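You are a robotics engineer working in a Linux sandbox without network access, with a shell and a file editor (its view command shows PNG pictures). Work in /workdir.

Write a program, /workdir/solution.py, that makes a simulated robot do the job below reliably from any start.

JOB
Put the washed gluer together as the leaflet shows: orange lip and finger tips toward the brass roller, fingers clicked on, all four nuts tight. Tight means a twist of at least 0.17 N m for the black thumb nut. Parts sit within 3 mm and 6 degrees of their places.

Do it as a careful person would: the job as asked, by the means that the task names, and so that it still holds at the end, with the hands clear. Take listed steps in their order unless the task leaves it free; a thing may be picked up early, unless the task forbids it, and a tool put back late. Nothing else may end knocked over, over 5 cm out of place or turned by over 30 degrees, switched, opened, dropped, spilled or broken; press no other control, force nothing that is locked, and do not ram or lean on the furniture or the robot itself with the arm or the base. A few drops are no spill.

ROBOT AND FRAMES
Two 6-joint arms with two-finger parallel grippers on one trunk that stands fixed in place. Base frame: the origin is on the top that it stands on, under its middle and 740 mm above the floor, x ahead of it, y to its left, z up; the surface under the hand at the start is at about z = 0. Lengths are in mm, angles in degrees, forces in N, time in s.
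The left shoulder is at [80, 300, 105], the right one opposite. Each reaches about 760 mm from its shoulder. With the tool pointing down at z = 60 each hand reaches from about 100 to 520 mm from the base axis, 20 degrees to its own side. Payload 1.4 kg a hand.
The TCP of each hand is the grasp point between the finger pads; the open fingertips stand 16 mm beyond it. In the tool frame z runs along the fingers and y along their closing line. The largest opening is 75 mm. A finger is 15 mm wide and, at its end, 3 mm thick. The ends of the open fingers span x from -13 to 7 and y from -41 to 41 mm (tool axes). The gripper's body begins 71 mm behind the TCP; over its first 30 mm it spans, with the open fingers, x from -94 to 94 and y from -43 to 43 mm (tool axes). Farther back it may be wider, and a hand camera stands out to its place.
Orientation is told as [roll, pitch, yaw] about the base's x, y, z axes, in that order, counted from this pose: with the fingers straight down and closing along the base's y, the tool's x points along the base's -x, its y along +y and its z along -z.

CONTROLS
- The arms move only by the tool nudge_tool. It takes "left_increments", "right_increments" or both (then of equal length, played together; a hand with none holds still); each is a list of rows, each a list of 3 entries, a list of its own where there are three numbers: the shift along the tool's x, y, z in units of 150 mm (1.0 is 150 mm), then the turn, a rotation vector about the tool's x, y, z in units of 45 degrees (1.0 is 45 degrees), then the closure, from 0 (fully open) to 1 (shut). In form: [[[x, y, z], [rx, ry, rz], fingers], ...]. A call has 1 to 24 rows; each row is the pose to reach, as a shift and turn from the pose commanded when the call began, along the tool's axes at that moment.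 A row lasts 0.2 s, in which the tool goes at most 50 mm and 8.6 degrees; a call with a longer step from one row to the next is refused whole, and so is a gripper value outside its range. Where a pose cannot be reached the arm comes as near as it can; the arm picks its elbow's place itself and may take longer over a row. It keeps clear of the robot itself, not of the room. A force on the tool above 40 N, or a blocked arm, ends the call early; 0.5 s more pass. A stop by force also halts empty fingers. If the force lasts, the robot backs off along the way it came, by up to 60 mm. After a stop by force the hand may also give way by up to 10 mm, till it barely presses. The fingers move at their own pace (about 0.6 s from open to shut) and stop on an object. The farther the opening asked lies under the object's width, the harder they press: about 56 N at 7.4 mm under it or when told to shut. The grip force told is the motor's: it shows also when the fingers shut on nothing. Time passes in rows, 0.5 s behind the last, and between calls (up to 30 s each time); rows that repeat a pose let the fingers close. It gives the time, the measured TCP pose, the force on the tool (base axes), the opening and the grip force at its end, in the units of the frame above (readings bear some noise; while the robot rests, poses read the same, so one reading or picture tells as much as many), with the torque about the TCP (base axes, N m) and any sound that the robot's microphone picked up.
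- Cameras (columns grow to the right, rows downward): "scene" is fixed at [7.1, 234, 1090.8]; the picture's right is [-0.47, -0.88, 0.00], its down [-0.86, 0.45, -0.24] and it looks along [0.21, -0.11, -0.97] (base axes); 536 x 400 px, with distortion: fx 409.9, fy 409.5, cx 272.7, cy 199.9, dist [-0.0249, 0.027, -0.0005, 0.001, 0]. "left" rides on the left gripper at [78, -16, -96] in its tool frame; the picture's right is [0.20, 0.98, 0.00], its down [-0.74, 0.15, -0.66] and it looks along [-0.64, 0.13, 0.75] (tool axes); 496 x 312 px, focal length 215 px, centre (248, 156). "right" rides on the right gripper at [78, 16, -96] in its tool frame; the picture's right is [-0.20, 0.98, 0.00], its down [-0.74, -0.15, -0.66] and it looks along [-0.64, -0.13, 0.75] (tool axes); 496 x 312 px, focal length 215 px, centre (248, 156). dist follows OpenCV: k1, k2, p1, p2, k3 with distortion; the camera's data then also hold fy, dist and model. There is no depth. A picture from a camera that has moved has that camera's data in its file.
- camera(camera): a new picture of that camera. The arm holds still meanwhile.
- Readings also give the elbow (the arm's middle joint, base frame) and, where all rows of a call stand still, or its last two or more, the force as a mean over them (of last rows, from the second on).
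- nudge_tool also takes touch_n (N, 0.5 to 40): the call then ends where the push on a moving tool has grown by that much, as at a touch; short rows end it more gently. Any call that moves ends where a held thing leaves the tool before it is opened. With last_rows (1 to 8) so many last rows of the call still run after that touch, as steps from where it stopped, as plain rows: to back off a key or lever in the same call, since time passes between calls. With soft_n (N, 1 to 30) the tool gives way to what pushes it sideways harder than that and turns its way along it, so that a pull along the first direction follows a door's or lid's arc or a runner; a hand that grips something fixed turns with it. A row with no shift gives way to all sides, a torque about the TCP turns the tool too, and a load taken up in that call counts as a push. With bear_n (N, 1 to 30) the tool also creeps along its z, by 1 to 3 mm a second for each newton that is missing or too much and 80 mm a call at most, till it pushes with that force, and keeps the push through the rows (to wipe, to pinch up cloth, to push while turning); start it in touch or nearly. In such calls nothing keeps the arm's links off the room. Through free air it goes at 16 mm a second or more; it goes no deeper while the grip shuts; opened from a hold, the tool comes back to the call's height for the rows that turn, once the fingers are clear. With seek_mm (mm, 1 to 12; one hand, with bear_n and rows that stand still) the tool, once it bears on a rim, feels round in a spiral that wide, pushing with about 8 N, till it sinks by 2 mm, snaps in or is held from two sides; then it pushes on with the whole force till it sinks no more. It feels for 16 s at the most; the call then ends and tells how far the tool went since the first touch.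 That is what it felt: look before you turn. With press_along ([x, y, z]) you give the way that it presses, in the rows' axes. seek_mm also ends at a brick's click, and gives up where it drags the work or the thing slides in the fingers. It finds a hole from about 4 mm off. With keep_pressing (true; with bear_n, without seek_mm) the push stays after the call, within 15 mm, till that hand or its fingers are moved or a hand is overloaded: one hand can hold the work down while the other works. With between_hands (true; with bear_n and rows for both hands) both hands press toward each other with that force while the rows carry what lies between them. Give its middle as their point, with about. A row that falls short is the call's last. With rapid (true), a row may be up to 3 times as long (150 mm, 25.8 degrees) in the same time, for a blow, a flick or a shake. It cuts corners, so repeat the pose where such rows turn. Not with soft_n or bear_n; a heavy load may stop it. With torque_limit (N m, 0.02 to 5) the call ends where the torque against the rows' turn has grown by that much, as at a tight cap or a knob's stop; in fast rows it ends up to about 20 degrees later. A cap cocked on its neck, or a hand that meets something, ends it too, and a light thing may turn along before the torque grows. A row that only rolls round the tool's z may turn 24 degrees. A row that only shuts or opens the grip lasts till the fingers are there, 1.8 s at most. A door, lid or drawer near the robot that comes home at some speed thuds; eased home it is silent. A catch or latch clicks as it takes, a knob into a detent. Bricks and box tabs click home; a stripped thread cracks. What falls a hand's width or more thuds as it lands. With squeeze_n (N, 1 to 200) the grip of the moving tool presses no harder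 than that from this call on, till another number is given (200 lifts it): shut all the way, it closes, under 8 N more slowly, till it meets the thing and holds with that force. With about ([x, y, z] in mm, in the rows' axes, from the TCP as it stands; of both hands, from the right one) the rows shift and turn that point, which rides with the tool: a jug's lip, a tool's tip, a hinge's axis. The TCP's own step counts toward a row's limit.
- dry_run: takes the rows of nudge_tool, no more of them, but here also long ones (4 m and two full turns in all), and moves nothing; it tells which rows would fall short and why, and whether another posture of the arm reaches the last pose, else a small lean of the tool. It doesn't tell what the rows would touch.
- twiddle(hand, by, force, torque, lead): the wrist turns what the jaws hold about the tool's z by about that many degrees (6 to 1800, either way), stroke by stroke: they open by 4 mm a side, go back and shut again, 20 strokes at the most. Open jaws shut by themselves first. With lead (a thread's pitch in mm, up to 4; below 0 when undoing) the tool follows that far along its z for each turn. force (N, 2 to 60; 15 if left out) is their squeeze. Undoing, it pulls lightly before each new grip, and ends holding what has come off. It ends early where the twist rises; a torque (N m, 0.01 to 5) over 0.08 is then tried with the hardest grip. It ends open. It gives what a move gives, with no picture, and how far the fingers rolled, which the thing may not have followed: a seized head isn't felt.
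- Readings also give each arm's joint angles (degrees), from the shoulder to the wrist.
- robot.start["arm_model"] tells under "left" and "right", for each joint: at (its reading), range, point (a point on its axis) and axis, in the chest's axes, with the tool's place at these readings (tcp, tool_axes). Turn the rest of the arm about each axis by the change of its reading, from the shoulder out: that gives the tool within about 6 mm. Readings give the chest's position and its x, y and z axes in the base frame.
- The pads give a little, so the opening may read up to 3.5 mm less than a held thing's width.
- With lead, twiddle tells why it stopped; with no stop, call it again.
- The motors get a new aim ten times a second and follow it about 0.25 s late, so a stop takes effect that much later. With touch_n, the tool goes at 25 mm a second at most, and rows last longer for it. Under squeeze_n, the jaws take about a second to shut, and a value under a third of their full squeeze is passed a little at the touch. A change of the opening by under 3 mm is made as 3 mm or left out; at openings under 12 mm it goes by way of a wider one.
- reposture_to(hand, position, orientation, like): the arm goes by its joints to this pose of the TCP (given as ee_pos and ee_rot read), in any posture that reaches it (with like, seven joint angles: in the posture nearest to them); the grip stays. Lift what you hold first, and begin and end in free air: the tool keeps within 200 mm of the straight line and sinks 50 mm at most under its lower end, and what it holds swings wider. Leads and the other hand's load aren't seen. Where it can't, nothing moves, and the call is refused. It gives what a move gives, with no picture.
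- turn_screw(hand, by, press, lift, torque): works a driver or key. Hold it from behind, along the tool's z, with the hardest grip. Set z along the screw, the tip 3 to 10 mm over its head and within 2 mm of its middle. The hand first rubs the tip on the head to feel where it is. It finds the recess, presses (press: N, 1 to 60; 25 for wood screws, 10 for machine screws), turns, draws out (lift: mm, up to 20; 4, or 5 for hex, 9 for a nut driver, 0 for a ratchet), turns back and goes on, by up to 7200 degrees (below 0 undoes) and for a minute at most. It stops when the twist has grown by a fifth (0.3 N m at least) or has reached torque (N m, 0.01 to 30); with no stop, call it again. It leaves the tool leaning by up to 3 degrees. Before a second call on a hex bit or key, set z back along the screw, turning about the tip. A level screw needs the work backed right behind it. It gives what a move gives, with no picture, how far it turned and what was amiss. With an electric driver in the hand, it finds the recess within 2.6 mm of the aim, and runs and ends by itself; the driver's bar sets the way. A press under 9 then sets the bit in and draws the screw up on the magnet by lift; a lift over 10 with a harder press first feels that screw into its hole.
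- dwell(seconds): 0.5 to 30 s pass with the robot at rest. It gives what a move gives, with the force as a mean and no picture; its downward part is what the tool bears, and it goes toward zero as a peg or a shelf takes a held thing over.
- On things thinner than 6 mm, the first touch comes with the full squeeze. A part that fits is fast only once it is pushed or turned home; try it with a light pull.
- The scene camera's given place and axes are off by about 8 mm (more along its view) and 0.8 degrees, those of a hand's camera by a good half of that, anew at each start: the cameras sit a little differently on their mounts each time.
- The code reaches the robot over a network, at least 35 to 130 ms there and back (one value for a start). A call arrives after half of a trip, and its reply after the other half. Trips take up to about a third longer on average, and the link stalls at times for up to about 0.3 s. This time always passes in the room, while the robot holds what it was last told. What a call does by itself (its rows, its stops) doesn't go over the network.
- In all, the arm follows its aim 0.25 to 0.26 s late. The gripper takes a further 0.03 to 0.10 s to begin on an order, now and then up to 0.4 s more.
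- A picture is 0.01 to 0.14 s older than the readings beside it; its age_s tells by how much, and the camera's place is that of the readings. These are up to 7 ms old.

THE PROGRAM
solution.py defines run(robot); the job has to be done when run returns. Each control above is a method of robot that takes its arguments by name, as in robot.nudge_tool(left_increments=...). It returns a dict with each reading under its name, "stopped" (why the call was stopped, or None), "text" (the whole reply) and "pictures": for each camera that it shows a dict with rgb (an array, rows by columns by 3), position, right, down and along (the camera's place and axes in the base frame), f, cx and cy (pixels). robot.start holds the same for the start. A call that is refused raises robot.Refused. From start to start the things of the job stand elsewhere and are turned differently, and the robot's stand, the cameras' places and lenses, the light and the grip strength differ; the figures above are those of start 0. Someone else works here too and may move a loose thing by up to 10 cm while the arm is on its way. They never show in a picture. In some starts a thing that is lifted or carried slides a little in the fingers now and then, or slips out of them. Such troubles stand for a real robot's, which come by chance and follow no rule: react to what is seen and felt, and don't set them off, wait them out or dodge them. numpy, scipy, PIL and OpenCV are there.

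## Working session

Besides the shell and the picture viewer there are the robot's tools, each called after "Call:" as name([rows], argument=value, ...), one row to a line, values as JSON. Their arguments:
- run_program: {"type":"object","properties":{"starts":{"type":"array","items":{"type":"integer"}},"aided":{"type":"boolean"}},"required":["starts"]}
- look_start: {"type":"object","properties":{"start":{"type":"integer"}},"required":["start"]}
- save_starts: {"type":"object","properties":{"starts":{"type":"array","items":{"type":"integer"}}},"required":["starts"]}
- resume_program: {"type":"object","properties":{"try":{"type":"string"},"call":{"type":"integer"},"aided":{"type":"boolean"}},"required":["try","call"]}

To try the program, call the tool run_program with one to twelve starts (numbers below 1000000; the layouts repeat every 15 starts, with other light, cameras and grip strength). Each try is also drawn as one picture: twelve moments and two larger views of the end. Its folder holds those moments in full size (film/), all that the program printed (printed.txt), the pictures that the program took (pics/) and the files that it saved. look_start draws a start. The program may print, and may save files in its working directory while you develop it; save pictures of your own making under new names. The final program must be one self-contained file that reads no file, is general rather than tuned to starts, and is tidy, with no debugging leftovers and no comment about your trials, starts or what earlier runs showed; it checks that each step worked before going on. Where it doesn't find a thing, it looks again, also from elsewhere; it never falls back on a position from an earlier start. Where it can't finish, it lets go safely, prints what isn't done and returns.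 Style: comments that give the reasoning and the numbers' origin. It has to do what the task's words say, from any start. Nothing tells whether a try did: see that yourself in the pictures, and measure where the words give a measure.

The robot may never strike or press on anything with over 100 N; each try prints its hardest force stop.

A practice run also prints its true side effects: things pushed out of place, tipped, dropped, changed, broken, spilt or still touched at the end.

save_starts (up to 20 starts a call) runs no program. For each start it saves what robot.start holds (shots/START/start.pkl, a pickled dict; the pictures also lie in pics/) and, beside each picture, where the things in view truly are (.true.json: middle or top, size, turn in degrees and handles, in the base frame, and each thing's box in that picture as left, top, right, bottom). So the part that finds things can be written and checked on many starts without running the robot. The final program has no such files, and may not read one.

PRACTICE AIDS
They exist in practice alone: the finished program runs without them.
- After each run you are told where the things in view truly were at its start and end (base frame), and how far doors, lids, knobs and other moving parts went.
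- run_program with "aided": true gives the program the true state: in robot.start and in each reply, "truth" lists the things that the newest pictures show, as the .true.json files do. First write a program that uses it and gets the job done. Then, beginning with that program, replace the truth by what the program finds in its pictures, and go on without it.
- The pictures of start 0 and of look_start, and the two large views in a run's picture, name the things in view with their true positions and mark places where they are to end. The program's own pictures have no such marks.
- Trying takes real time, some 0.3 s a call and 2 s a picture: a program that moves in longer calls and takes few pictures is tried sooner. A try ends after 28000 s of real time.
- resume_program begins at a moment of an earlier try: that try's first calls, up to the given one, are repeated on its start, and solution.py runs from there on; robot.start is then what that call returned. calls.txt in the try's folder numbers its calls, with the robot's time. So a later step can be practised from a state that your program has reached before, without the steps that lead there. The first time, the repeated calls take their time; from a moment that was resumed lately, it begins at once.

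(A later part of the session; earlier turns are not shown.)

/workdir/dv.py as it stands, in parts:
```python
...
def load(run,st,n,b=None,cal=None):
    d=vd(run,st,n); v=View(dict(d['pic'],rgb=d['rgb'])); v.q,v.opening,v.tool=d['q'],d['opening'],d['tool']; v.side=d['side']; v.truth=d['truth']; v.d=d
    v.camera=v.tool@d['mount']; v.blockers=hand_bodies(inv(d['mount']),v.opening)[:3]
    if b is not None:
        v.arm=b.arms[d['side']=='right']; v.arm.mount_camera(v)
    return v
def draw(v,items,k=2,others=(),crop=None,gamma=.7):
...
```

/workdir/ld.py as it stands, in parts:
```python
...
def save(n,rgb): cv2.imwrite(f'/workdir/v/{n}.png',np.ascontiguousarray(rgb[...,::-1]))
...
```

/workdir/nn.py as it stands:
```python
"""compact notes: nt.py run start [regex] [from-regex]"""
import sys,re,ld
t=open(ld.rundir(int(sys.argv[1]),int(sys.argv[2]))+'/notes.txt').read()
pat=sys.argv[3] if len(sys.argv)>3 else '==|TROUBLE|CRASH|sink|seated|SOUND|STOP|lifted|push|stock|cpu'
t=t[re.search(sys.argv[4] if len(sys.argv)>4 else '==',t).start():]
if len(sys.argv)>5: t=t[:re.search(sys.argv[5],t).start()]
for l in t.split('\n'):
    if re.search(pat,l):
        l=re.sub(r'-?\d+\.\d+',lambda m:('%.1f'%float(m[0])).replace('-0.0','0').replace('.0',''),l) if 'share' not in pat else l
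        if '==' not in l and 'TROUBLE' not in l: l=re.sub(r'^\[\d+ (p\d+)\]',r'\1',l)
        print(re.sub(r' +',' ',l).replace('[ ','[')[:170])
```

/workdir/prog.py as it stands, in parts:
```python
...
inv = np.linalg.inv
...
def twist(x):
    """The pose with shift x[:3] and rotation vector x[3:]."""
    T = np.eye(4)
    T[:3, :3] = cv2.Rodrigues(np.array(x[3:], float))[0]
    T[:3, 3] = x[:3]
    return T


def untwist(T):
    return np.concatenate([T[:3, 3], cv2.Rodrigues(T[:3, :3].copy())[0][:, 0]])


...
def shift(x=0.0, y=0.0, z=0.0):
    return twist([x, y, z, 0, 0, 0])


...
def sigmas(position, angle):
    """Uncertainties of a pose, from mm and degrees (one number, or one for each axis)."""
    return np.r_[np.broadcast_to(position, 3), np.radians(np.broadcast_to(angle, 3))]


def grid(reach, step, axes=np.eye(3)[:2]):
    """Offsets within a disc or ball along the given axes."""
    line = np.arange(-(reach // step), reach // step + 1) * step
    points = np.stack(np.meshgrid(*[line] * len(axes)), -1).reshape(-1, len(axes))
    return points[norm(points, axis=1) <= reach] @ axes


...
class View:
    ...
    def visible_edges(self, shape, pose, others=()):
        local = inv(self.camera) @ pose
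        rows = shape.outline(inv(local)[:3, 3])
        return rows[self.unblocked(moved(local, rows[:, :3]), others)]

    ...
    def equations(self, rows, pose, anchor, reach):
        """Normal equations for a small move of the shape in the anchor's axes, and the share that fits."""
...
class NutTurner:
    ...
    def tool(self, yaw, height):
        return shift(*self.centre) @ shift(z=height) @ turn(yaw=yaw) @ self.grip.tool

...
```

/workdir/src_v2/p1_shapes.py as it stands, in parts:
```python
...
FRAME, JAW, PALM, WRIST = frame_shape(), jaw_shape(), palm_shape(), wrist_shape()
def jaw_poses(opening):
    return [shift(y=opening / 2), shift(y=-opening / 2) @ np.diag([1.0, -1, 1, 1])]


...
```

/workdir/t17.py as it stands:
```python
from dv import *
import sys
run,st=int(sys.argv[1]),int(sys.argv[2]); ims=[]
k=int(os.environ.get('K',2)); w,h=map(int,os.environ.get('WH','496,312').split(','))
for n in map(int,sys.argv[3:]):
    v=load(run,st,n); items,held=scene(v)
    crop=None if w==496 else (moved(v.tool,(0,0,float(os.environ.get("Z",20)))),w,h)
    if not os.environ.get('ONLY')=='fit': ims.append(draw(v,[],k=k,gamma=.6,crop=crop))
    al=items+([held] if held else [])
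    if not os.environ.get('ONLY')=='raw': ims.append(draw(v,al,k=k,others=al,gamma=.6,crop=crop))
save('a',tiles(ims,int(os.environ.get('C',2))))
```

View /workdir/v/a.png

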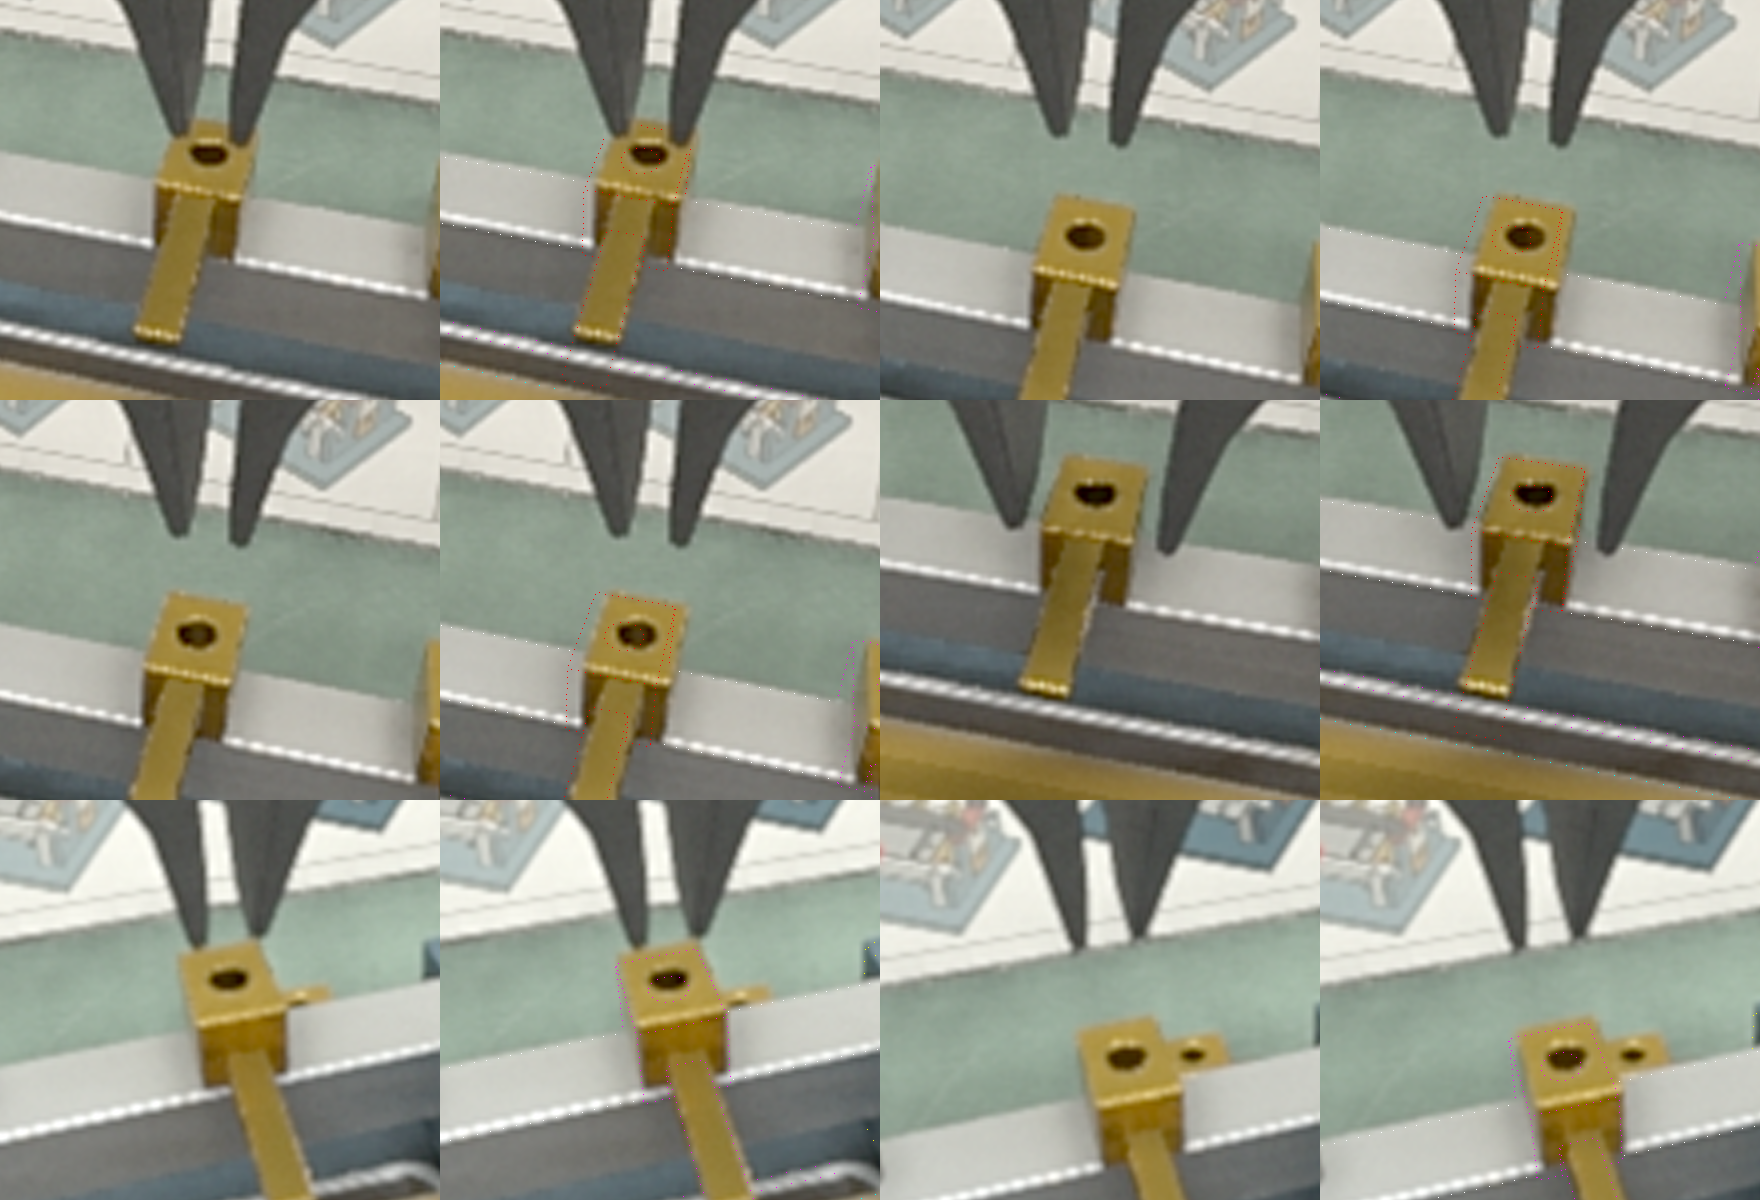

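```bash
cd /workdir && for r in 19 20 21 22 23 24; do for d in runs/0${r}_start*; do s=${d##*start}; F='left the tool|SLID' python3 ss.py $r $s 2>/dev/null | grep -v '^---' | grep 'left the tool' | sed "s/^/$r $s: /" | cut -c1-150; done; done; ls -d runs/0{19,20,21,22,23,24}_start* | wc -l; ls -d runs/0{19,20,21,22,23,24}_start* | tr '\n' ' '
```

```text
19 19: p117 black rol l7 | the held thing left the tool
19 19: p219 thumb nut l14 f85 s4.9 | the held thing left the tool | there is no way to take it there | there is no way to take it there | there is no 
21 31: p74 peg bar r21 | the held thing left the tool
21 33: p163 thumb nut l7 f75 in88:0.5 in89:0.5 | the hand is held up | in recovery the force on the tool passed its limi | in recovery the held thing 
21 35: p183 thumb nut l7 f76 in97:0.4 in96:-0.1 | the hand is held up | in recovery the force on the tool passed its limi | in recovery the force on t
21 35: p250 thumb nut l7 f66 in91:0.2 in81:0.5 | the hand is held up | in recovery the held thing left the tool
23 37: p127 black rol l7 | the held thing left the tool
23 38: p160 turn nut l0 f94 in92:6.5 idle6/170 | the held thing left the tool
23 38: p161 turn nut l0 f90 in93:0.7 idle5/170 | the held thing left the tool
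24 42: p85 brass fin r21 | the held thing left the tool
24 43: p182 feed plat l7 f73 | the held thing left the tool | in recovery the held thing left the tool in40:16.8 in42:2.6 in39:6.8 in28:0.7 | there is
24 45: p194 feed plat r7 f88 SLID(-1,5,-1) | the held thing left the tool in33:26.4 in37:18.0 in32:-0.5 in40:3.0
24 49: p66 brass rol l7 | the held thing left the tool
27
runs/019_start15 runs/019_start19 runs/019_start21 runs/019_start23 runs/020_start23 runs/021_start30 runs/021_start31 runs/021_start32 runs/021_start33 runs/021_start34 runs/021_start35 runs/022_start33 runs/023_start36 runs/023_start37 runs/023_start38 runs/023_start39 runs/023_start40 runs/023_start41 runs/024_start42 runs/024_start43 runs/024_start44 runs/024_start45 runs/024_start46 runs/024_start47 runs/024_start48 runs/024_start49 runs/024_start50 
```

```bash
cd /workdir && python3 ss.py 24 49 | cut -c1-200 | tail -18;  python3 ss.py 24 46 | cut -c1-200 | tail -8; tail -12 runs/024_start46/notes.txt | cut -c1-200
```

```text
p52 bronze be l14 f76 s58.4 s60.0 s60.4 s58.8 s58.3 s60.2 s-2.5 in87:-0.5
p66 brass rol l7 | the held thing left the tool
p73 brass rol l7 f79 SLID(3,4,2) s-1.3 in81:1.9
p81 wiper bar r7 f82 s-2.0 in92:-0.5
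p88 peg bar r21 f85 s-0.2 in92:-0.3
p95 brass fin r14 f94 s0.5 P16+ in87:0.3
p104 brass fin r-14 relay
p108 brass fin l7 f84 SLID(-0,3,-3) SLID(-0,0,3) s3.0 P25- s3.5 P25- s3.2 P25- s2.7 P25- s3.1 P25- s2.7 P25- s2.7 P25- s3.2 P25- s2.7 P25- s2.8 P25- s3.3 P25- s2.4 P25- s2.5 P25- s3.0 P25- | it does n
p130 brass fin l14 f79 SLID(-0,2,-3) SLID(-1,2,3) s3.8 F3.9 s3.7 P25- s3.0 P25- s2.9 P25- s2.7 P25- s-0.6 P25- P34- P34- in86:1.9 | it does not sit in its place
p146 brass fin l21 f85 in59:0.1 in57:-0.3 SLID(-2,3,-1) s4.2 F4.6 s4.0 P25- SLID(-0,1,-8) s2.0 P25- P34- in73:-0.2 | it does not sit in its place
p159 brass fin l28 relay f80 in73:0.3 in47:0.2 | it is not in the frame in65:1.0
p163 brass fin l7 f82 in43:3.3 | it is not in the frame in43:5.8 in44:-0.3 in41:5.3 in61:-0.7
p168 brass fin l7 f80 in47:6.2 | it is not in the frame in61:0.4
p171 brass fin l7 f81 in42:2.9 | it is not in the frame in39:12.7 in48:0.3 in39:4.0 in62:-0.7
p176 brass fin l7 f82 in44:3.2 | it is not in the frame in61:0.6
p179 brass fin l7 f82 in42:-0.6 | it is not in the frame in36:-0.5 in48:2.3 in38:0.3 in56:-0.5
p184 brass fin l7 f80 in45:-0.4 | it is not in the frame in60:-0.1
p187 brass fin l7 f87 in43:3.1 | it is not in the frame
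p51 brass rol l7 f89 s0.1 in93:-0.9
p58 wiper bar r14 f90 s-0.6 in89:-0.6
p65 peg bar r21 f84 s0.3 in83:-0.9
p72 brass fin r21 f92 s0.7 P10+ in93:0.5
p80 brass fin r0 relay
p84 brass fin l7 f91 s1.2 P22+ in91:-0.1
p91 brass fin r28 relay
p95 brass fin l7 f88 s0.8 P16+ in93:0.0 | there is no way to take it there | there is no way to take it there | there is no way to take it there | there is no way to take it there | there is no way to
[510 p105] TROUBLE there is no way to take it there
[510 p105] TROUBLE there is no way to take it there
[513 p106]   frame 0.88 696 [ 0.18 -0.14  0.01  0.12  0.01  0.12]
[513 p106] TROUBLE there is no way to take it there
[513 p106] TROUBLE there is no way to take it there
[516 p107]   frame 0.88 640 [ 0.29 -0.15  0.05  0.15 -0.05  0.12]
[516 p107] TROUBLE there is no way to take it there
[516 p107] TROUBLE there is no way to take it there
[519 p108]   frame 0.88 635 [ 0.34 -0.12  0.06  0.15 -0.14  0.12]
[519 p108] TROUBLE there is no way to take it there
[519 p108] TROUBLE there is no way to take it there
[521 p108] cpu 85.22 real 881.72 clock 779.20
```

```bash
cd /workdir && export OMP_NUM_THREADS=1 OPENBLAS_NUM_THREADS=1; python3 nn.py 24 49 'held|==|sink|push|fitted|lying|closed|line up|pegs|TROUB|grasp|mount|errors' 'p104\] ==' 'p118\]' | head -42; grep -E 'mount|errors' runs/024_start49/notes.txt | cut -c1-300; K=4 WH=110,100 C=4 Z=25 python3 t17.py 24 49 106 110 111 112 114 116
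```

```text
p104] == brass finger ('right', (0, 0, 3), 180, -14) False [180. 0. 0. 0. 0. -40.]
p105 lying 0.9 0.9 174 [2 -2.1 -0.1 0.1 0 0.1]
p106 lying 0.8 0.8 171 [0.3 -1.3 0.2 0 0 0.6]
p106 at grasp [-0.7 0 1.4]
p106 closed 12.9 [-0.8 -0.1 1.5] 50.9
p107 held 89/93 [-0.2 0.1 0. -0.1 0.3 -0.1]
p108 held 96/98 [-0.1 0.1 0 0 0.1 0.1]
[533 p108] == brass finger ('left', (0, 0, 3), 0, 7) True [400.6 63.2 56.8 0. 0. 0.7]
p109 lying 1 1 182 [0.7 -3 -0.4 0.1 0 0.7]
p110 lying 0.8 0.8 181 [0.4 0.3 -0.2 0 0.1 -0.2]
p110 at grasp [-1.3 -0.6 1]
p110 closed 12.9 [-0.5 -0. 0.7] 51.4
p111 held SLID 50/69 [0 -0.7 3.1 0 -2.6 -0.8]
p112 held 76/83 [0.1 -0.4 -0. 0.2 -0.3 0.1]
p113 held SLID 71/82 [-0.5 -0.7 0.3 0.6 2.6 0.1]
p113 pegs 0.9 208 [-0.2 -0.1 -0.1 0.1 -0.9 0. ]
p113 line up [1 0.9 -3. -0.1 4.1 -0.2]
p114 held 86/88 [0 -0.2 0 0.3 0.5 0.4]
p114 pegs 0.9 200 [-0.2 -0.1 -0.2 0 -0.9 -0.1]
p114 line up [-1. -1.4 0.4 0.3 0.8 -0.5]
p115 held 88/86 [0 -0.2 0 0.1 0.4 0.4]
p115 pegs 0.9 195 [-0.2 0 -0.2 0 -1 -0.1]
p115 line up [0.1 0.7 -2.2 0.4 1.3 0.1]
p115 sink -1,0.1,3.7 -0.7,0.4,3.4 -0.7,0.1,3.1 -0.7,0.3,3
p115 push 25 False
p116 held 87/87 [-0.1 -0.2 0 0.1 0.7 0.2]
p116 pegs 0.9 194 [0 -0.1 -0.1 0 -1 -0.1]
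p116 line up [0.8 0.3 -3.2 0 1.6 0.2]
p117 held 86/86 [-0.1 -0.2 -0. 0.1 0.4 0.3]
p117 pegs 1 195 [0 0 -0.1 -0.1 -1.1 -0.1]
p117 line up [-0.9 -0.7 0 0.2 0 -0.3]
p117 sink -0.4,0.1,3.6 -0.7,-0.2,3.5 -1.4,-0.8,3.5 -1.2,-0.8,3.5
p117 push 25 False
[13 p3] mount left 0.49 [-1.71  9.76 -3.53  0.16  0.65 -0.03]
[64 p20] mount right 0.96 [ 1.45  1.79 -5.87  0.72  0.21  0.39]
[106 p33] errors [-0.04  0.71 -0.11  1.38  1.59 -0.99 -4.62  2.48  2.01 -0.26  0.06 -0.33  0.21 -3.19 -2.67  0.17 -0.97  0.04] [ 1.37  0.13 -0.63  0.22  3.03  0.19 -0.67 -0.16 -2.58  0.23  0.11  0.03 -0.21  3.19 -7.67 -0.06 -0.93  0.1 ] [350.56  62.61   0.     0.     0.     0.66]
```

View /workdir/v/a.png

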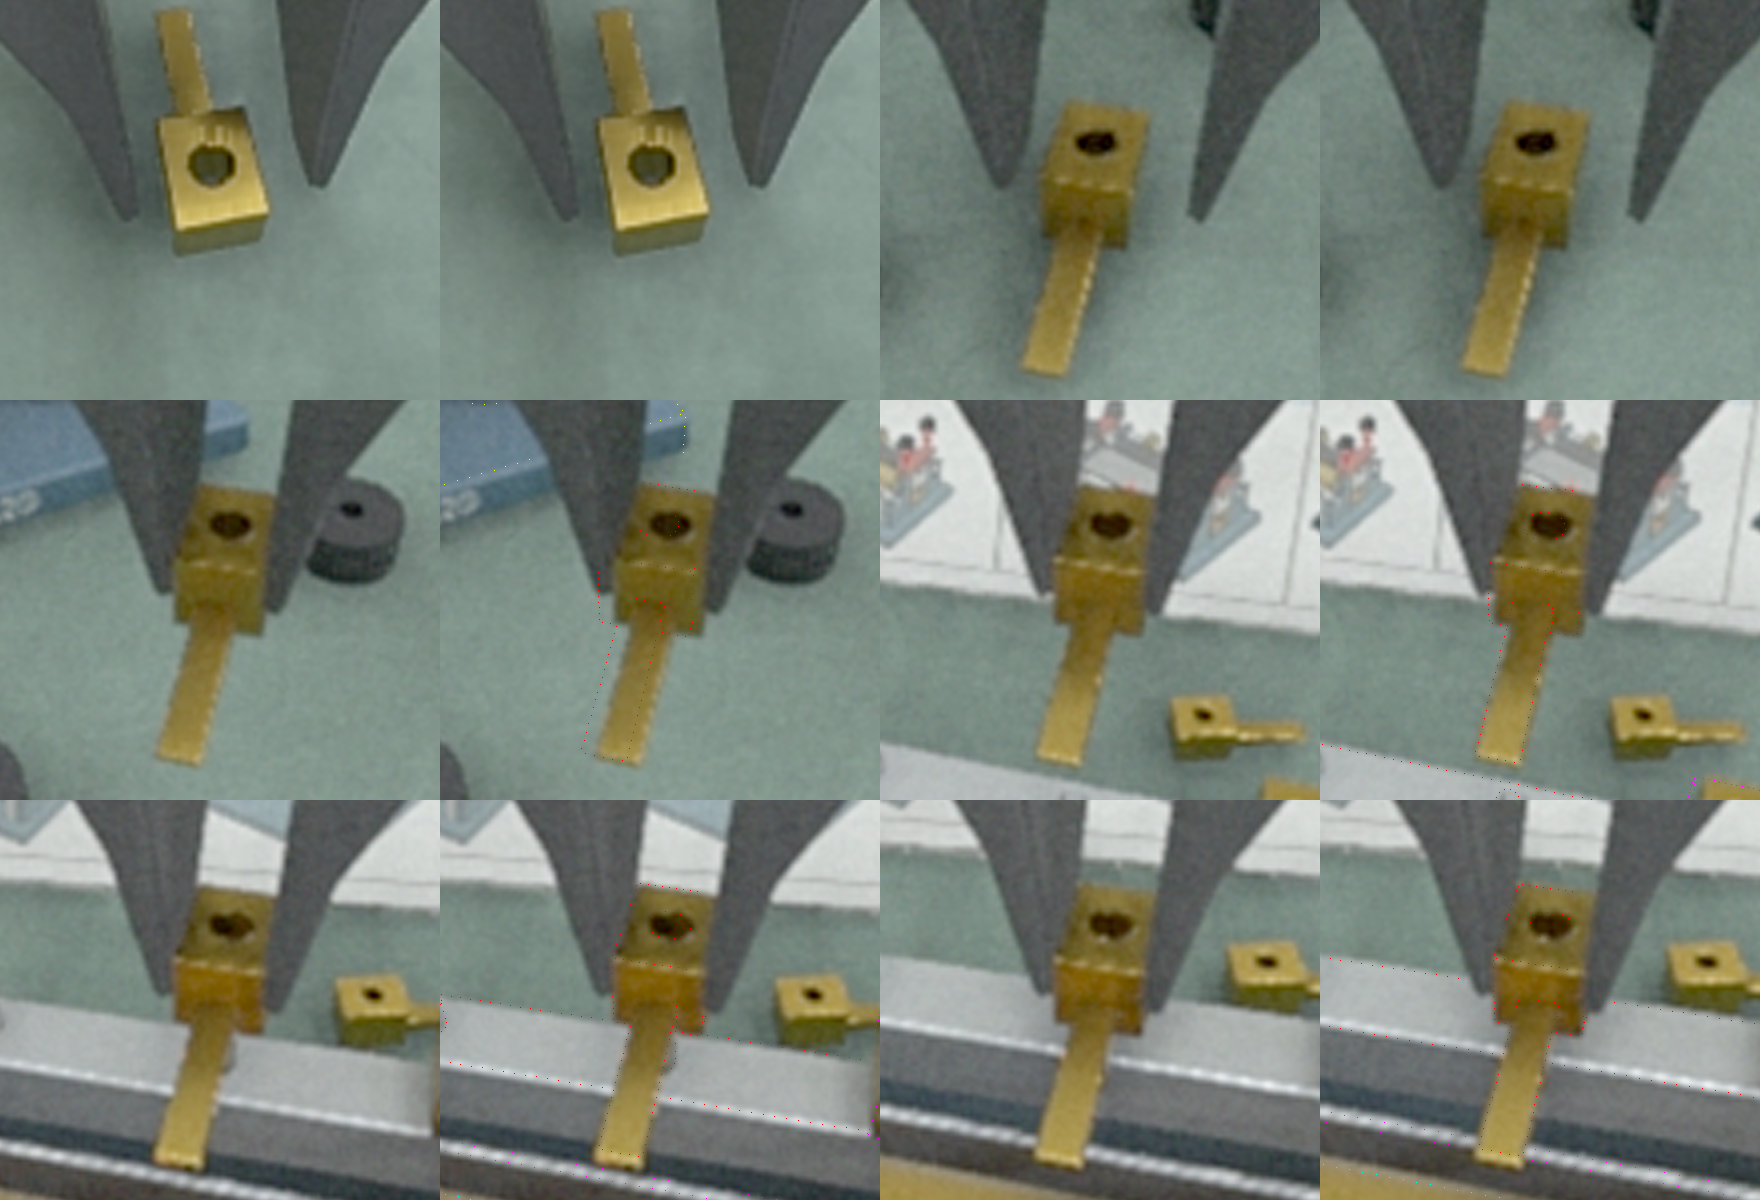

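```bash
cd /workdir && export OMP_NUM_THREADS=1 OPENBLAS_NUM_THREADS=1; grep -h mount runs/02[1-4]_*/notes.txt | awk '{print $4,$5,$6,$7,$8,$9,$10,$11,$12,$13}' | sort -k2,2n | head -8;  grep -h mount runs/02[1-4]_*/notes.txt | sed 's/.*\[\(.*\)\]/\1/' | python3 -c "
import sys,numpy as np
a=np.array([[float(x) for x in l.split()] for l in sys.stdin]); print(len(a),a.std(0),abs(a).max(0), a.mean(0))"
cat > t36.py <<'E'
from dv import *
import sys
run,st=int(sys.argv[1]),int(sys.argv[2]); ims=[]
for n in map(int,sys.argv[3:]):
    v=load(run,st,n); v.blockers=[]; m=load(run,st,int(sys.argv[-1])+1).d['mount']; v.camera=v.tool@m
    ims.append(draw(v,[(JAW,v.tool@j) for j in jaw_poses(v.opening)],k=2,gamma=.6)[:400,100:900])
save('a',tiles(ims,2))
E
python3 t36.py 24 49 1 2 3; sed -n '/^def jaw_shape/,/^def pan_shape/p' src/p1_shapes.py | head -60
```

```text
left 0.49 [-1.71 9.76 -3.53 0.16 0.65 -0.03]  
right 0.52 [-1.86 5.19 -5.03 -1.07 -0.35 -0.01]  
left 0.63 [ 2.38 -0.61 -7.4 0.01 -0.8 -0.24] 
left 0.84 [ 0.2 1.23 -3.64 0.34 -0.14 -0.27] 
left 0.85 [-2.15 -0.74 -8.53 -0.09 0.56 -0.05]  
left 0.85 [-4.11 6.85 1.1 0.25 0.23 0.18]  
left 0.86 [-5.62 0.38 -7.79 0.15 0.49 0.15]  
right 0.87 [ 1.66 5.44 -3.51 -0.08 -0.37 0.07] 
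42 [2.94065229 2.89958357 4.45686907 0.29003128 0.36630386 0.26417941] [5.96 9.76 9.16 1.07 0.8  0.72] [-0.13214286  2.82357143 -2.90880952  0.16761905 -0.0102381   0.06595238]
def jaw_shape():
    """One gripper finger in the tool's axes, with y counted from its pad."""
    s = Shape(1.5)
    sections = [[(x0, y0, z), (7, y0, z), (7, y1, z), (x0, y1, z)] for z, x0, y0, y1 in (
        (16, -3.8, 0, 2.5), (6, -13.6, 0.1, 4.6), (-8, -26.7, 0.85, 6.9), (-25, -42, 1.9, 13.6),
        (-45, -60, 3.1, 22.2), (-62, -85, 4, 29))]
    for lower, upper in zip(sections, sections[1:]):
        s.solid(lower + upper, edges=False)
        for a, b in zip(lower, upper):
            s.line(a, b)
    for a, b in zip(sections[0], np.roll(sections[0], 1, axis=0)):
        s.line(a, b)
    return s.done(lambda x, y, z: z > -45)


def palm_shape():
    """The racks and rails behind the fingers."""
    s = Shape(4.0)
    s.box((-94, 8), (-60, 60), (-100, -61))
    return s.done()


def wrist_shape():
    """The camera on its stalk and the wrist's motors, generously."""
    s = Shape(6.0)
    s.box((8, 95), (-32, 32), (-120, -78))
    s.box((-85, 8), (-40, 40), (-230, -100))
    return s.done()


def post_shape(radius, height):
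    s = Shape(6.0)
    s.rod((0, 0, 0), (0, 0, height), radius)
    return s.done()


FRAME, JAW, PALM, WRIST = frame_shape(), jaw_shape(), palm_shape(), wrist_shape()


def jaw_poses(opening):
    return [shift(y=opening / 2), shift(y=-opening / 2) @ np.diag([1.0, -1, 1, 1])]


def hand_bodies(tool, opening):
    return [(JAW, tool @ jaw) for jaw in jaw_poses(opening)] + [(PALM, tool), (WRIST, tool)]


def clearance(bodies, obstacles, far=10.0):
    """The least distance between two lists of (shape, pose), at most `far`."""
    least = far
    for a, pose_a in bodies:
        back = inv(pose_a)
        for b, pose_b in obstacles:
            b_in_a = back @ pose_b
            # Most pairs are settled by their bounding boxes.
            if (abs(moved(b_in_a, b.centre) - a.centre) < a.half + abs(b_in_a[:3, :3]) @ b.half + far).all():
                least = min(least, a.distance(moved(b_in_a, b.skin), far).min(),
                            b.distance(moved(inv(b_in_a), a.skin), far).min())
    return least
```

View /workdir/v/a.png

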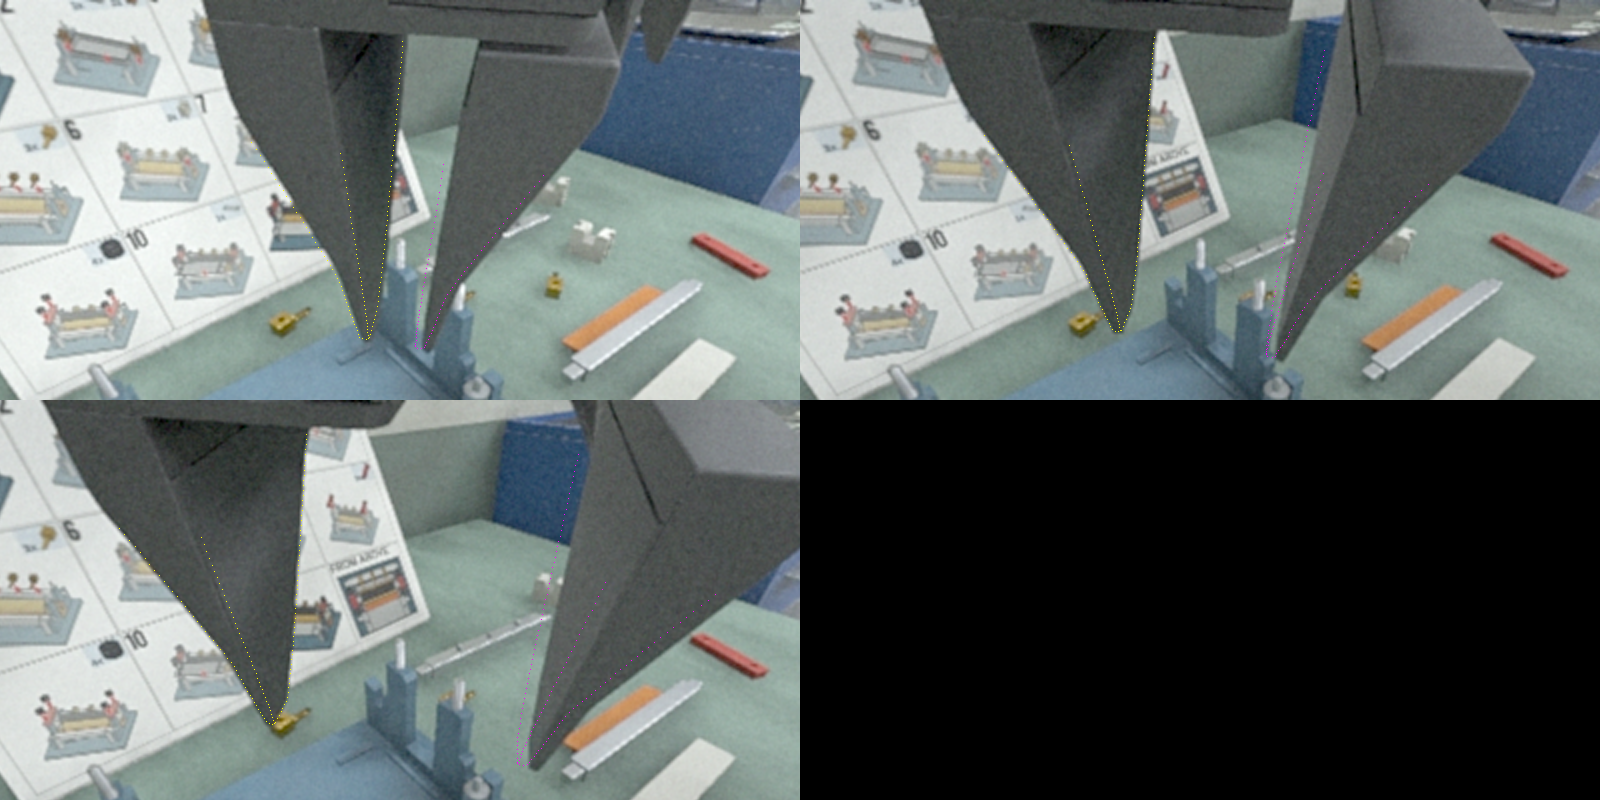

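```bash
cd /workdir && export OMP_NUM_THREADS=1 OPENBLAS_NUM_THREADS=1; grep mount runs/02[1-4]_*/notes.txt | awk '$5<0.8' | cut -c1-120
cat > t37.py <<'E'
from dv import *
import sys
def fitm(views,told,start,extra=0):
    prior = np.diag(sigmas(4, 0.5) ** -2.0); tool=start
    for reach in (8, 6, 4, 3, 2, 1.5, 1.5):
        parts = []
        for view in views:
            jaws = [tool @ jaw for jaw in jaw_poses(view.opening+extra)]
            for jaw, other in (jaws, jaws[::-1]):
                rows = view.visible_edges(JAW, jaw, [(JAW, other)])
                parts.append(view.equations(rows, jaw, np.eye(4), reach))
        H, g, share = (sum(column) for column in zip(*parts))
        tool = twist(np.linalg.solve(H + prior, g - prior @ untwist(tool @ inv(told)))) @ tool
    return share/len(parts),tool,[p[2] for p in parts]
if __name__=='__main__':
    run,st,last=map(int,sys.argv[1:4])
    views=[load(run,st,n) for n in range(last-2,last+1)]; told=inv(views[0].d['mount'])
    print([v.opening for v in views], views[0].focal, views[0].centre, views[0].d['pic'].keys())
    for v in views: v.camera,v.blockers=np.eye(4),[]
    res=[]
    for off in grid(12,6,np.eye(3)):
        s,t,p=fitm(views,told,shift(*off)@told); res.append((s,untwist(t@inv(told))*U,np.array(p)))
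    for r in sorted(res,key=lambda r:-r[0])[:5]: print(*r)
E
python3 t37.py 24 49 3
```

```text
runs/021_start35/notes.txt:[64 p20] mount right 0.52 [-1.86  5.19 -5.03 -1.07 -0.35 -0.01]
runs/024_start46/notes.txt:[13 p3] mount left 0.63 [ 2.38 -0.61 -7.4   0.01 -0.8  -0.24]
runs/024_start49/notes.txt:[13 p3] mount left 0.49 [-1.71  9.76 -3.53  0.16  0.65 -0.03]
[14.5, 44.6, 74.6] 214.9 [247.5 155.5] dict_keys(['position', 'right', 'down', 'along', 'f', 'cx', 'cy', 'age_s'])
0.7542714760322733 [ -0.53   8.64 -10.12   0.03  -0.36  -0.01] [0.63 0.71 0.69 0.93 0.65 0.9 ]
0.5714417549965723 [-0.14  1.02 -7.8   0.98 -0.   -0.06] [0.47 0.64 0.55 0.54 0.57 0.66]
0.5524310499393555 [-0.6   5.54 -5.81 -1.23 -0.04  0.37] [0.48 0.43 0.82 0.5  0.67 0.41]
0.5100706949446445 [ 1.36  2.18 -8.18  0.53 -0.65  0.19] [0.49 0.35 0.57 0.54 0.61 0.5 ]
0.5013710910720878 [ 0.53 -4.21 -6.32  0.83 -0.02 -0.05] [0.39 0.51 0.48 0.48 0.53 0.62]
```

```bash
cd /workdir && export OMP_NUM_THREADS=1 OPENBLAS_NUM_THREADS=1; cat > t38.py <<'E'
from t37 import *
for run,st,last in ((24,49,3),(24,46,3),(21,35,20),(24,48,3),(24,47,3)):
    views=[load(run,st,n) for n in range(last-2,last+1)]; told=inv(views[0].d['mount'])
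    for v in views: v.camera,v.blockers=np.eye(4),[]
    best=[]
    for off in grid(15,5,np.eye(3)):
        s,t,p=fitm(views,told,shift(*off)@told); best.append((s,t))
    s,t=max(best,key=lambda r:r[0]); print(st,s,untwist(t@inv(told))*U,sum(b[0]>s-.03 for b in best),len(best))
    for k in range(3):
        s,t,p=fitm(views,told,t); print('  again',s,untwist(t@inv(told))*U,np.array(p))
    for e in (-1,1,2):
        s,t2,p=fitm(views,told,t,e);s,t2,p=fitm(views,told,t2,e); print('  extra',e,s,untwist(t2@inv(told))*U)
E
time python3 t38.py
```

```text
49 0.9183673469387754 [ -2.28   9.83 -10.16   0.27   0.3    0.07] 1 123
  again 0.9195011337868481 [ -2.29   9.84 -10.15   0.28   0.31   0.06] [0.86 1.   0.88 0.97 0.84 0.97]
  again 0.9195011337868481 [ -2.29   9.84 -10.15   0.28   0.31   0.06] [0.86 1.   0.88 0.97 0.84 0.97]
  again 0.9195011337868481 [ -2.29   9.84 -10.15   0.28   0.31   0.06] [0.86 1.   0.88 0.97 0.84 0.97]
  extra -1 0.8487712914623214 [ -2.8    9.29 -11.92   0.01   0.51  -0.08]
  extra 1 0.8918156409850763 [-1.79 10.15 -8.33  0.41  0.09  0.19]
  extra 2 0.6858487581078944 [-1.08 10.09 -6.5   0.42 -0.18  0.29]
46 0.888888888888889 [  0.55   0.79 -10.61   0.29   0.23  -0.26] 4 123
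  again 0.8877551020408164 [  0.54   0.79 -10.63   0.28   0.24  -0.27] [0.84 1.   0.8  0.98 0.71 0.99]
  again 0.8877551020408164 [  0.54   0.79 -10.63   0.28   0.24  -0.27] [0.84 1.   0.8  0.98 0.71 0.99]
  again 0.8877551020408164 [  0.54   0.79 -10.63   0.28   0.24  -0.27] [0.84 1.   0.8  0.98 0.71 0.99]
  extra -1 0.8748088382639877 [  0.02   0.42 -12.39   0.04   0.44  -0.37]
  extra 1 0.8173943996203133 [ 0.96  0.89 -8.77  0.42  0.07 -0.24]
  extra 2 0.6447819437852661 [ 1.78  0.68 -6.89  0.49 -0.23 -0.14]
35 0.9535147392290249 [-2.24  8.18 -9.9  -0.01  0.23  0.41] 1 123
  again 0.9546485260770975 [-2.23  8.17 -9.91 -0.01  0.23  0.41] [1.   0.93 0.97 0.97 0.98 0.89]
  again 0.9546485260770975 [-2.23  8.17 -9.91 -0.01  0.23  0.41] [1.   0.93 0.97 0.97 0.98 0.89]
  again 0.9546485260770975 [-2.23  8.18 -9.91 -0.01  0.23  0.41] [1.   0.93 0.97 0.97 0.98 0.89]
  extra -1 0.9043083900226757 [ -1.84   7.67 -11.63  -0.26   0.07   0.42]
  extra 1 0.9301053754835267 [-2.7   8.65 -8.11  0.24  0.42  0.37]
  extra 2 0.7116313191943444 [-3.92  8.76 -6.36  0.39  0.85  0.14]
48 0.8829576606762107 [-4.61  3.12 -4.99  0.28  0.63 -0.1 ] 2 123
  again 0.879556300131993 [-4.65  3.17 -4.96  0.31  0.65 -0.11] [0.85 0.83 0.84 0.96 0.82 0.97]
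  again 0.8794463058855383 [-4.65  3.16 -4.96  0.31  0.65 -0.12] [0.85 0.82 0.85 0.96 0.82 0.97]
  again 0.879556300131993 [-4.65  3.17 -4.96  0.31  0.65 -0.11] [0.85 0.83 0.84 0.96 0.82 0.97]
  extra -1 0.853953023995668 [-4.81  2.8  -6.82  0.09  0.72 -0.19]
  extra 1 0.796053744881037 [-3.99  3.22 -3.09  0.4   0.38  0.01]
  extra 2 0.6445239787457272 [-2.84  2.95 -1.36  0.39 -0.06  0.18]
47 0.8848472722422303 [ 1.71  3.6  -9.02  0.18  0.11 -0.18] 3 123
  again 0.8868080565559557 [ 1.71  3.6  -9.02  0.18  0.11 -0.18] [0.88 0.91 0.8  0.99 0.78 0.96]
  again 0.8868080565559557 [ 1.71  3.6  -9.02  0.18  0.11 -0.18] [0.88 0.91 0.8  0.99 0.78 0.96]
  again 0.8868080565559557 [ 1.71  3.6  -9.02  0.18  0.11 -0.18] [0.88 0.91 0.8  0.99 0.78 0.96]
  extra -1 0.8672268907563027 [  1.34   3.32 -10.87  -0.01   0.26  -0.22]
  extra 1 0.8059757236227826 [ 2.32  3.93 -7.22  0.41 -0.13 -0.12]
  extra 2 0.6625716953448045 [ 3.62  3.57 -5.57  0.37 -0.6   0.  ]
real	0m24.409s
user	0m24.185s
sys	0m0.055s
```

```bash
cd /workdir && export OMP_NUM_THREADS=1 OPENBLAS_NUM_THREADS=1; python3 nn.py 24 43 'held|==|sink|lying|closed|line up|TROUB|grasp|STOP|lifted|SOUND|frame' 'p182\] ==' 'p192\]' | cut -c1-120| head -24; python3 nn.py 24 45 'held|==|sink|lying|closed|line up|TROUB|grasp|STOP|lifted|SOUND|frame' 'p194\] ==' 'p204\]' | cut -c1-120 | head -24; for s in 37 38 39 40 41; do F='feed' python3 ss.py 23 $s | tail -n +2; done; for s in 44 47 48 50; do F='feed' python3 ss.py 24 $s| tail -n +2; done; sed -n '/^def plate_shape/,/^def /p' src/p1_shapes.py
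```

```text
p190 feed plat r14 f81 SLID(-0,3,-0) s-1.2 in89:-1.8
p181 feed plat r7 f93 s0.9 in94:-2.1
p180 feed plat r7 f81 SLID(-1,4,-0) s-0.1 in93:-2.1
p183 feed plat r7 f92 SLID(-1,5,-1) s-1.2 in95:-0.8
p182 feed plat r7 f85 SLID(-0,3,-0) s-0.1 in66:1.2
p181 feed plat r7 f95 SLID(-0,6,0) s-1.1 in90:-2.1
p179 feed plat r7 f90 SLID(-1,5,-1) s0.5 in74:-1.3
p191 feed plat r7 f88 s7.7 s6.8 s7.8 s7.4 s7.2 s7.6 s7.7 s-0.0 in90:-1.1
p184 feed plat r7 f84 SLID(-1,4,-0) s-0.9 in95:-1.4
def plate_shape():
    s = Shape(2.0)
    s.box((-28, 28), (-82, 82), (0, 4))
    for a in SIGNS:
        s.box((-28, 28), (a * 61.3, a * 64.3), (4, 14))
        s.ring((0, a * PILLAR_Y, 4), 3.35)
    return s.done(lambda x, y, z: z > 3.9)


def pan_shape():Traceback (most recent call last):
  File "/workdir/nn.py", line 6, in <module>
    if len(sys.argv)>5: t=t[:re.search(sys.argv[5],t).start()]
                             ^^^^^^^^^^^^^^^^^^^^^^^^^^^^^^
AttributeError: 'NoneType' object has no attribute 'start'
Traceback (most recent call last):
  File "/workdir/nn.py", line 6, in <module>
    if len(sys.argv)>5: t=t[:re.search(sys.argv[5],t).start()]
                             ^^^^^^^^^^^^^^^^^^^^^^^^^^^^^^
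AttributeError: 'NoneType' object has no attribute 'start'
```

```bash
cd /workdir && export OMP_NUM_THREADS=1 OPENBLAS_NUM_THREADS=1; python3 nn.py 24 43 'held|==|sink|lying|closed|line up|TROUB|grasp|STOP|lifted|SOUND|frame' 'p182\] =='  | cut -c1-120| head -20; python3 nn.py 24 45 'held|==|sink|lying|closed|line up|TROUB|grasp|STOP|lifted|SOUND|frame' 'p194\] ==' | cut -c1-120 | head -20; K=2 C=3 ONLY=fit python3 t17.py 24 45 196 197 198 199 200 201
```

```text
p182] == feed plate ('left', (0, 0, -1), 180, 7) True [284.5 55.6 62.9 0. 0. -1.4 ]
p183 lying 0.9 0.9 288 [-1.2 -0.2 0 -0.2 0.2 -0.1]
p184 lying 0.9 0.9 358 [0.5 -1.1 -0.1 -0.1 0 -0.1 ]
p184 at grasp [-0.7 0.4 4.3]
p184 closed 55.4 [0 0.2 4.2] 60.3
p184 lifted 1.6 55.4
p185 held 96/95 [0.1 0.1 0.3 0.2 0.2 -0.2]
p186 held 98/96 [0. 0.2 -0.1 0.1 0.4 -0.1]
p186 frame 0.9 36 [0.1 0.2 -0.1 0 0. 0]
p186 STOP left stopped in row 5 (left hand): the held thing left the tool; the commanded pose is now the measured one []
[1438 p186] TROUBLE stopped in row 5 (left hand): the held thing left the tool; the commanded pose is now the measured o
p186 STOP left stopped in row 1 (left hand): the held thing left the tool; the commanded pose is now the measured one []
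[1439 p186] TROUBLE in recovery stopped in row 1 (left hand): the held thing left the tool; the commanded pose is now th
p187 frame 0.8 82 [-0.4 -1.2 -0.5 0 0 0]
p188 frame 0.9 194 [-0.5 0.5 0.5 0.3 0.1 -0.1]
p189 frame 0.8 229 [0.4 0.1 -0.3 0.1 0.4 0]
p190 frame 0.9 43 [-0.8 -1.3 -0.3 0 0 0.1]
[1513 p209] TROUBLE there is no way to take it there
p210 frame 0.7 372 [-0.5 -1.2 0.4 0.3 0 0.2]
p211 frame 0.7 221 [-0.5 -1.1 0.6 0.3 0. 0.2]
p194] == feed plate ('right', (0, 0, -1), 180, 7) True [290.5 49.7 62.9 0. 0. 177.2]
p195 lying 0.9 0.9 265 [-0.4 2.9 0.8 0.3 0.1 -0.1]
p196 lying 0.7 0.7 347 [0.2 -0.3 -0.1 0 0.1 0]
p196 at grasp [-0.2 0 0.6]
p196 closed 55.2 [-0.2 0.2 0.7] 56
p196 lifted 1.8 55.2
p197 held SLID 62/91 [-1. -0.1 4.8 0 -0.7 -0.2]
p197 STOP right stopped in row 15 (right hand): the held thing left the tool; the commanded pose is now the measured one
[1517 p197] TROUBLE stopped in row 15 (right hand): the held thing left the tool; the commanded pose is now the measured
p198 frame 1 96 [0.5 -0.3 -1.1 0 0 0]
p199 frame 0.9 194 [0.3 -1.9 0.1 0. 0.1 0.3]
p200 frame 1 55 [0.1 -0.5 -0.6 0.1 0 0.1]
p201 frame 0.9 266 [-0.6 -0.7 0.2 0 -0.1 0]
[1548 p206] == feed plate ('left', (0, 0, -1), 0, 7) True [290.5 49.7 62.9 0. 0. 177.2]
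p207 lying 0.6 0.6 353 [-2.5 3.2 -1.2 0.2 0.1 0.1 ]
p208 lying 0.6 0.6 360 [-1.3 -1.2 1.7 -0.1 0.1 0.1]
p208 at grasp [1.5 -0.9 1.8]
p208 closed 55.2 [1.1 -0.7 1.8] 56.1
p208 lifted 1.6 55.2
p209 held 47/60 [0. 0.1 0. -0.1 0.4 -0.3]
```

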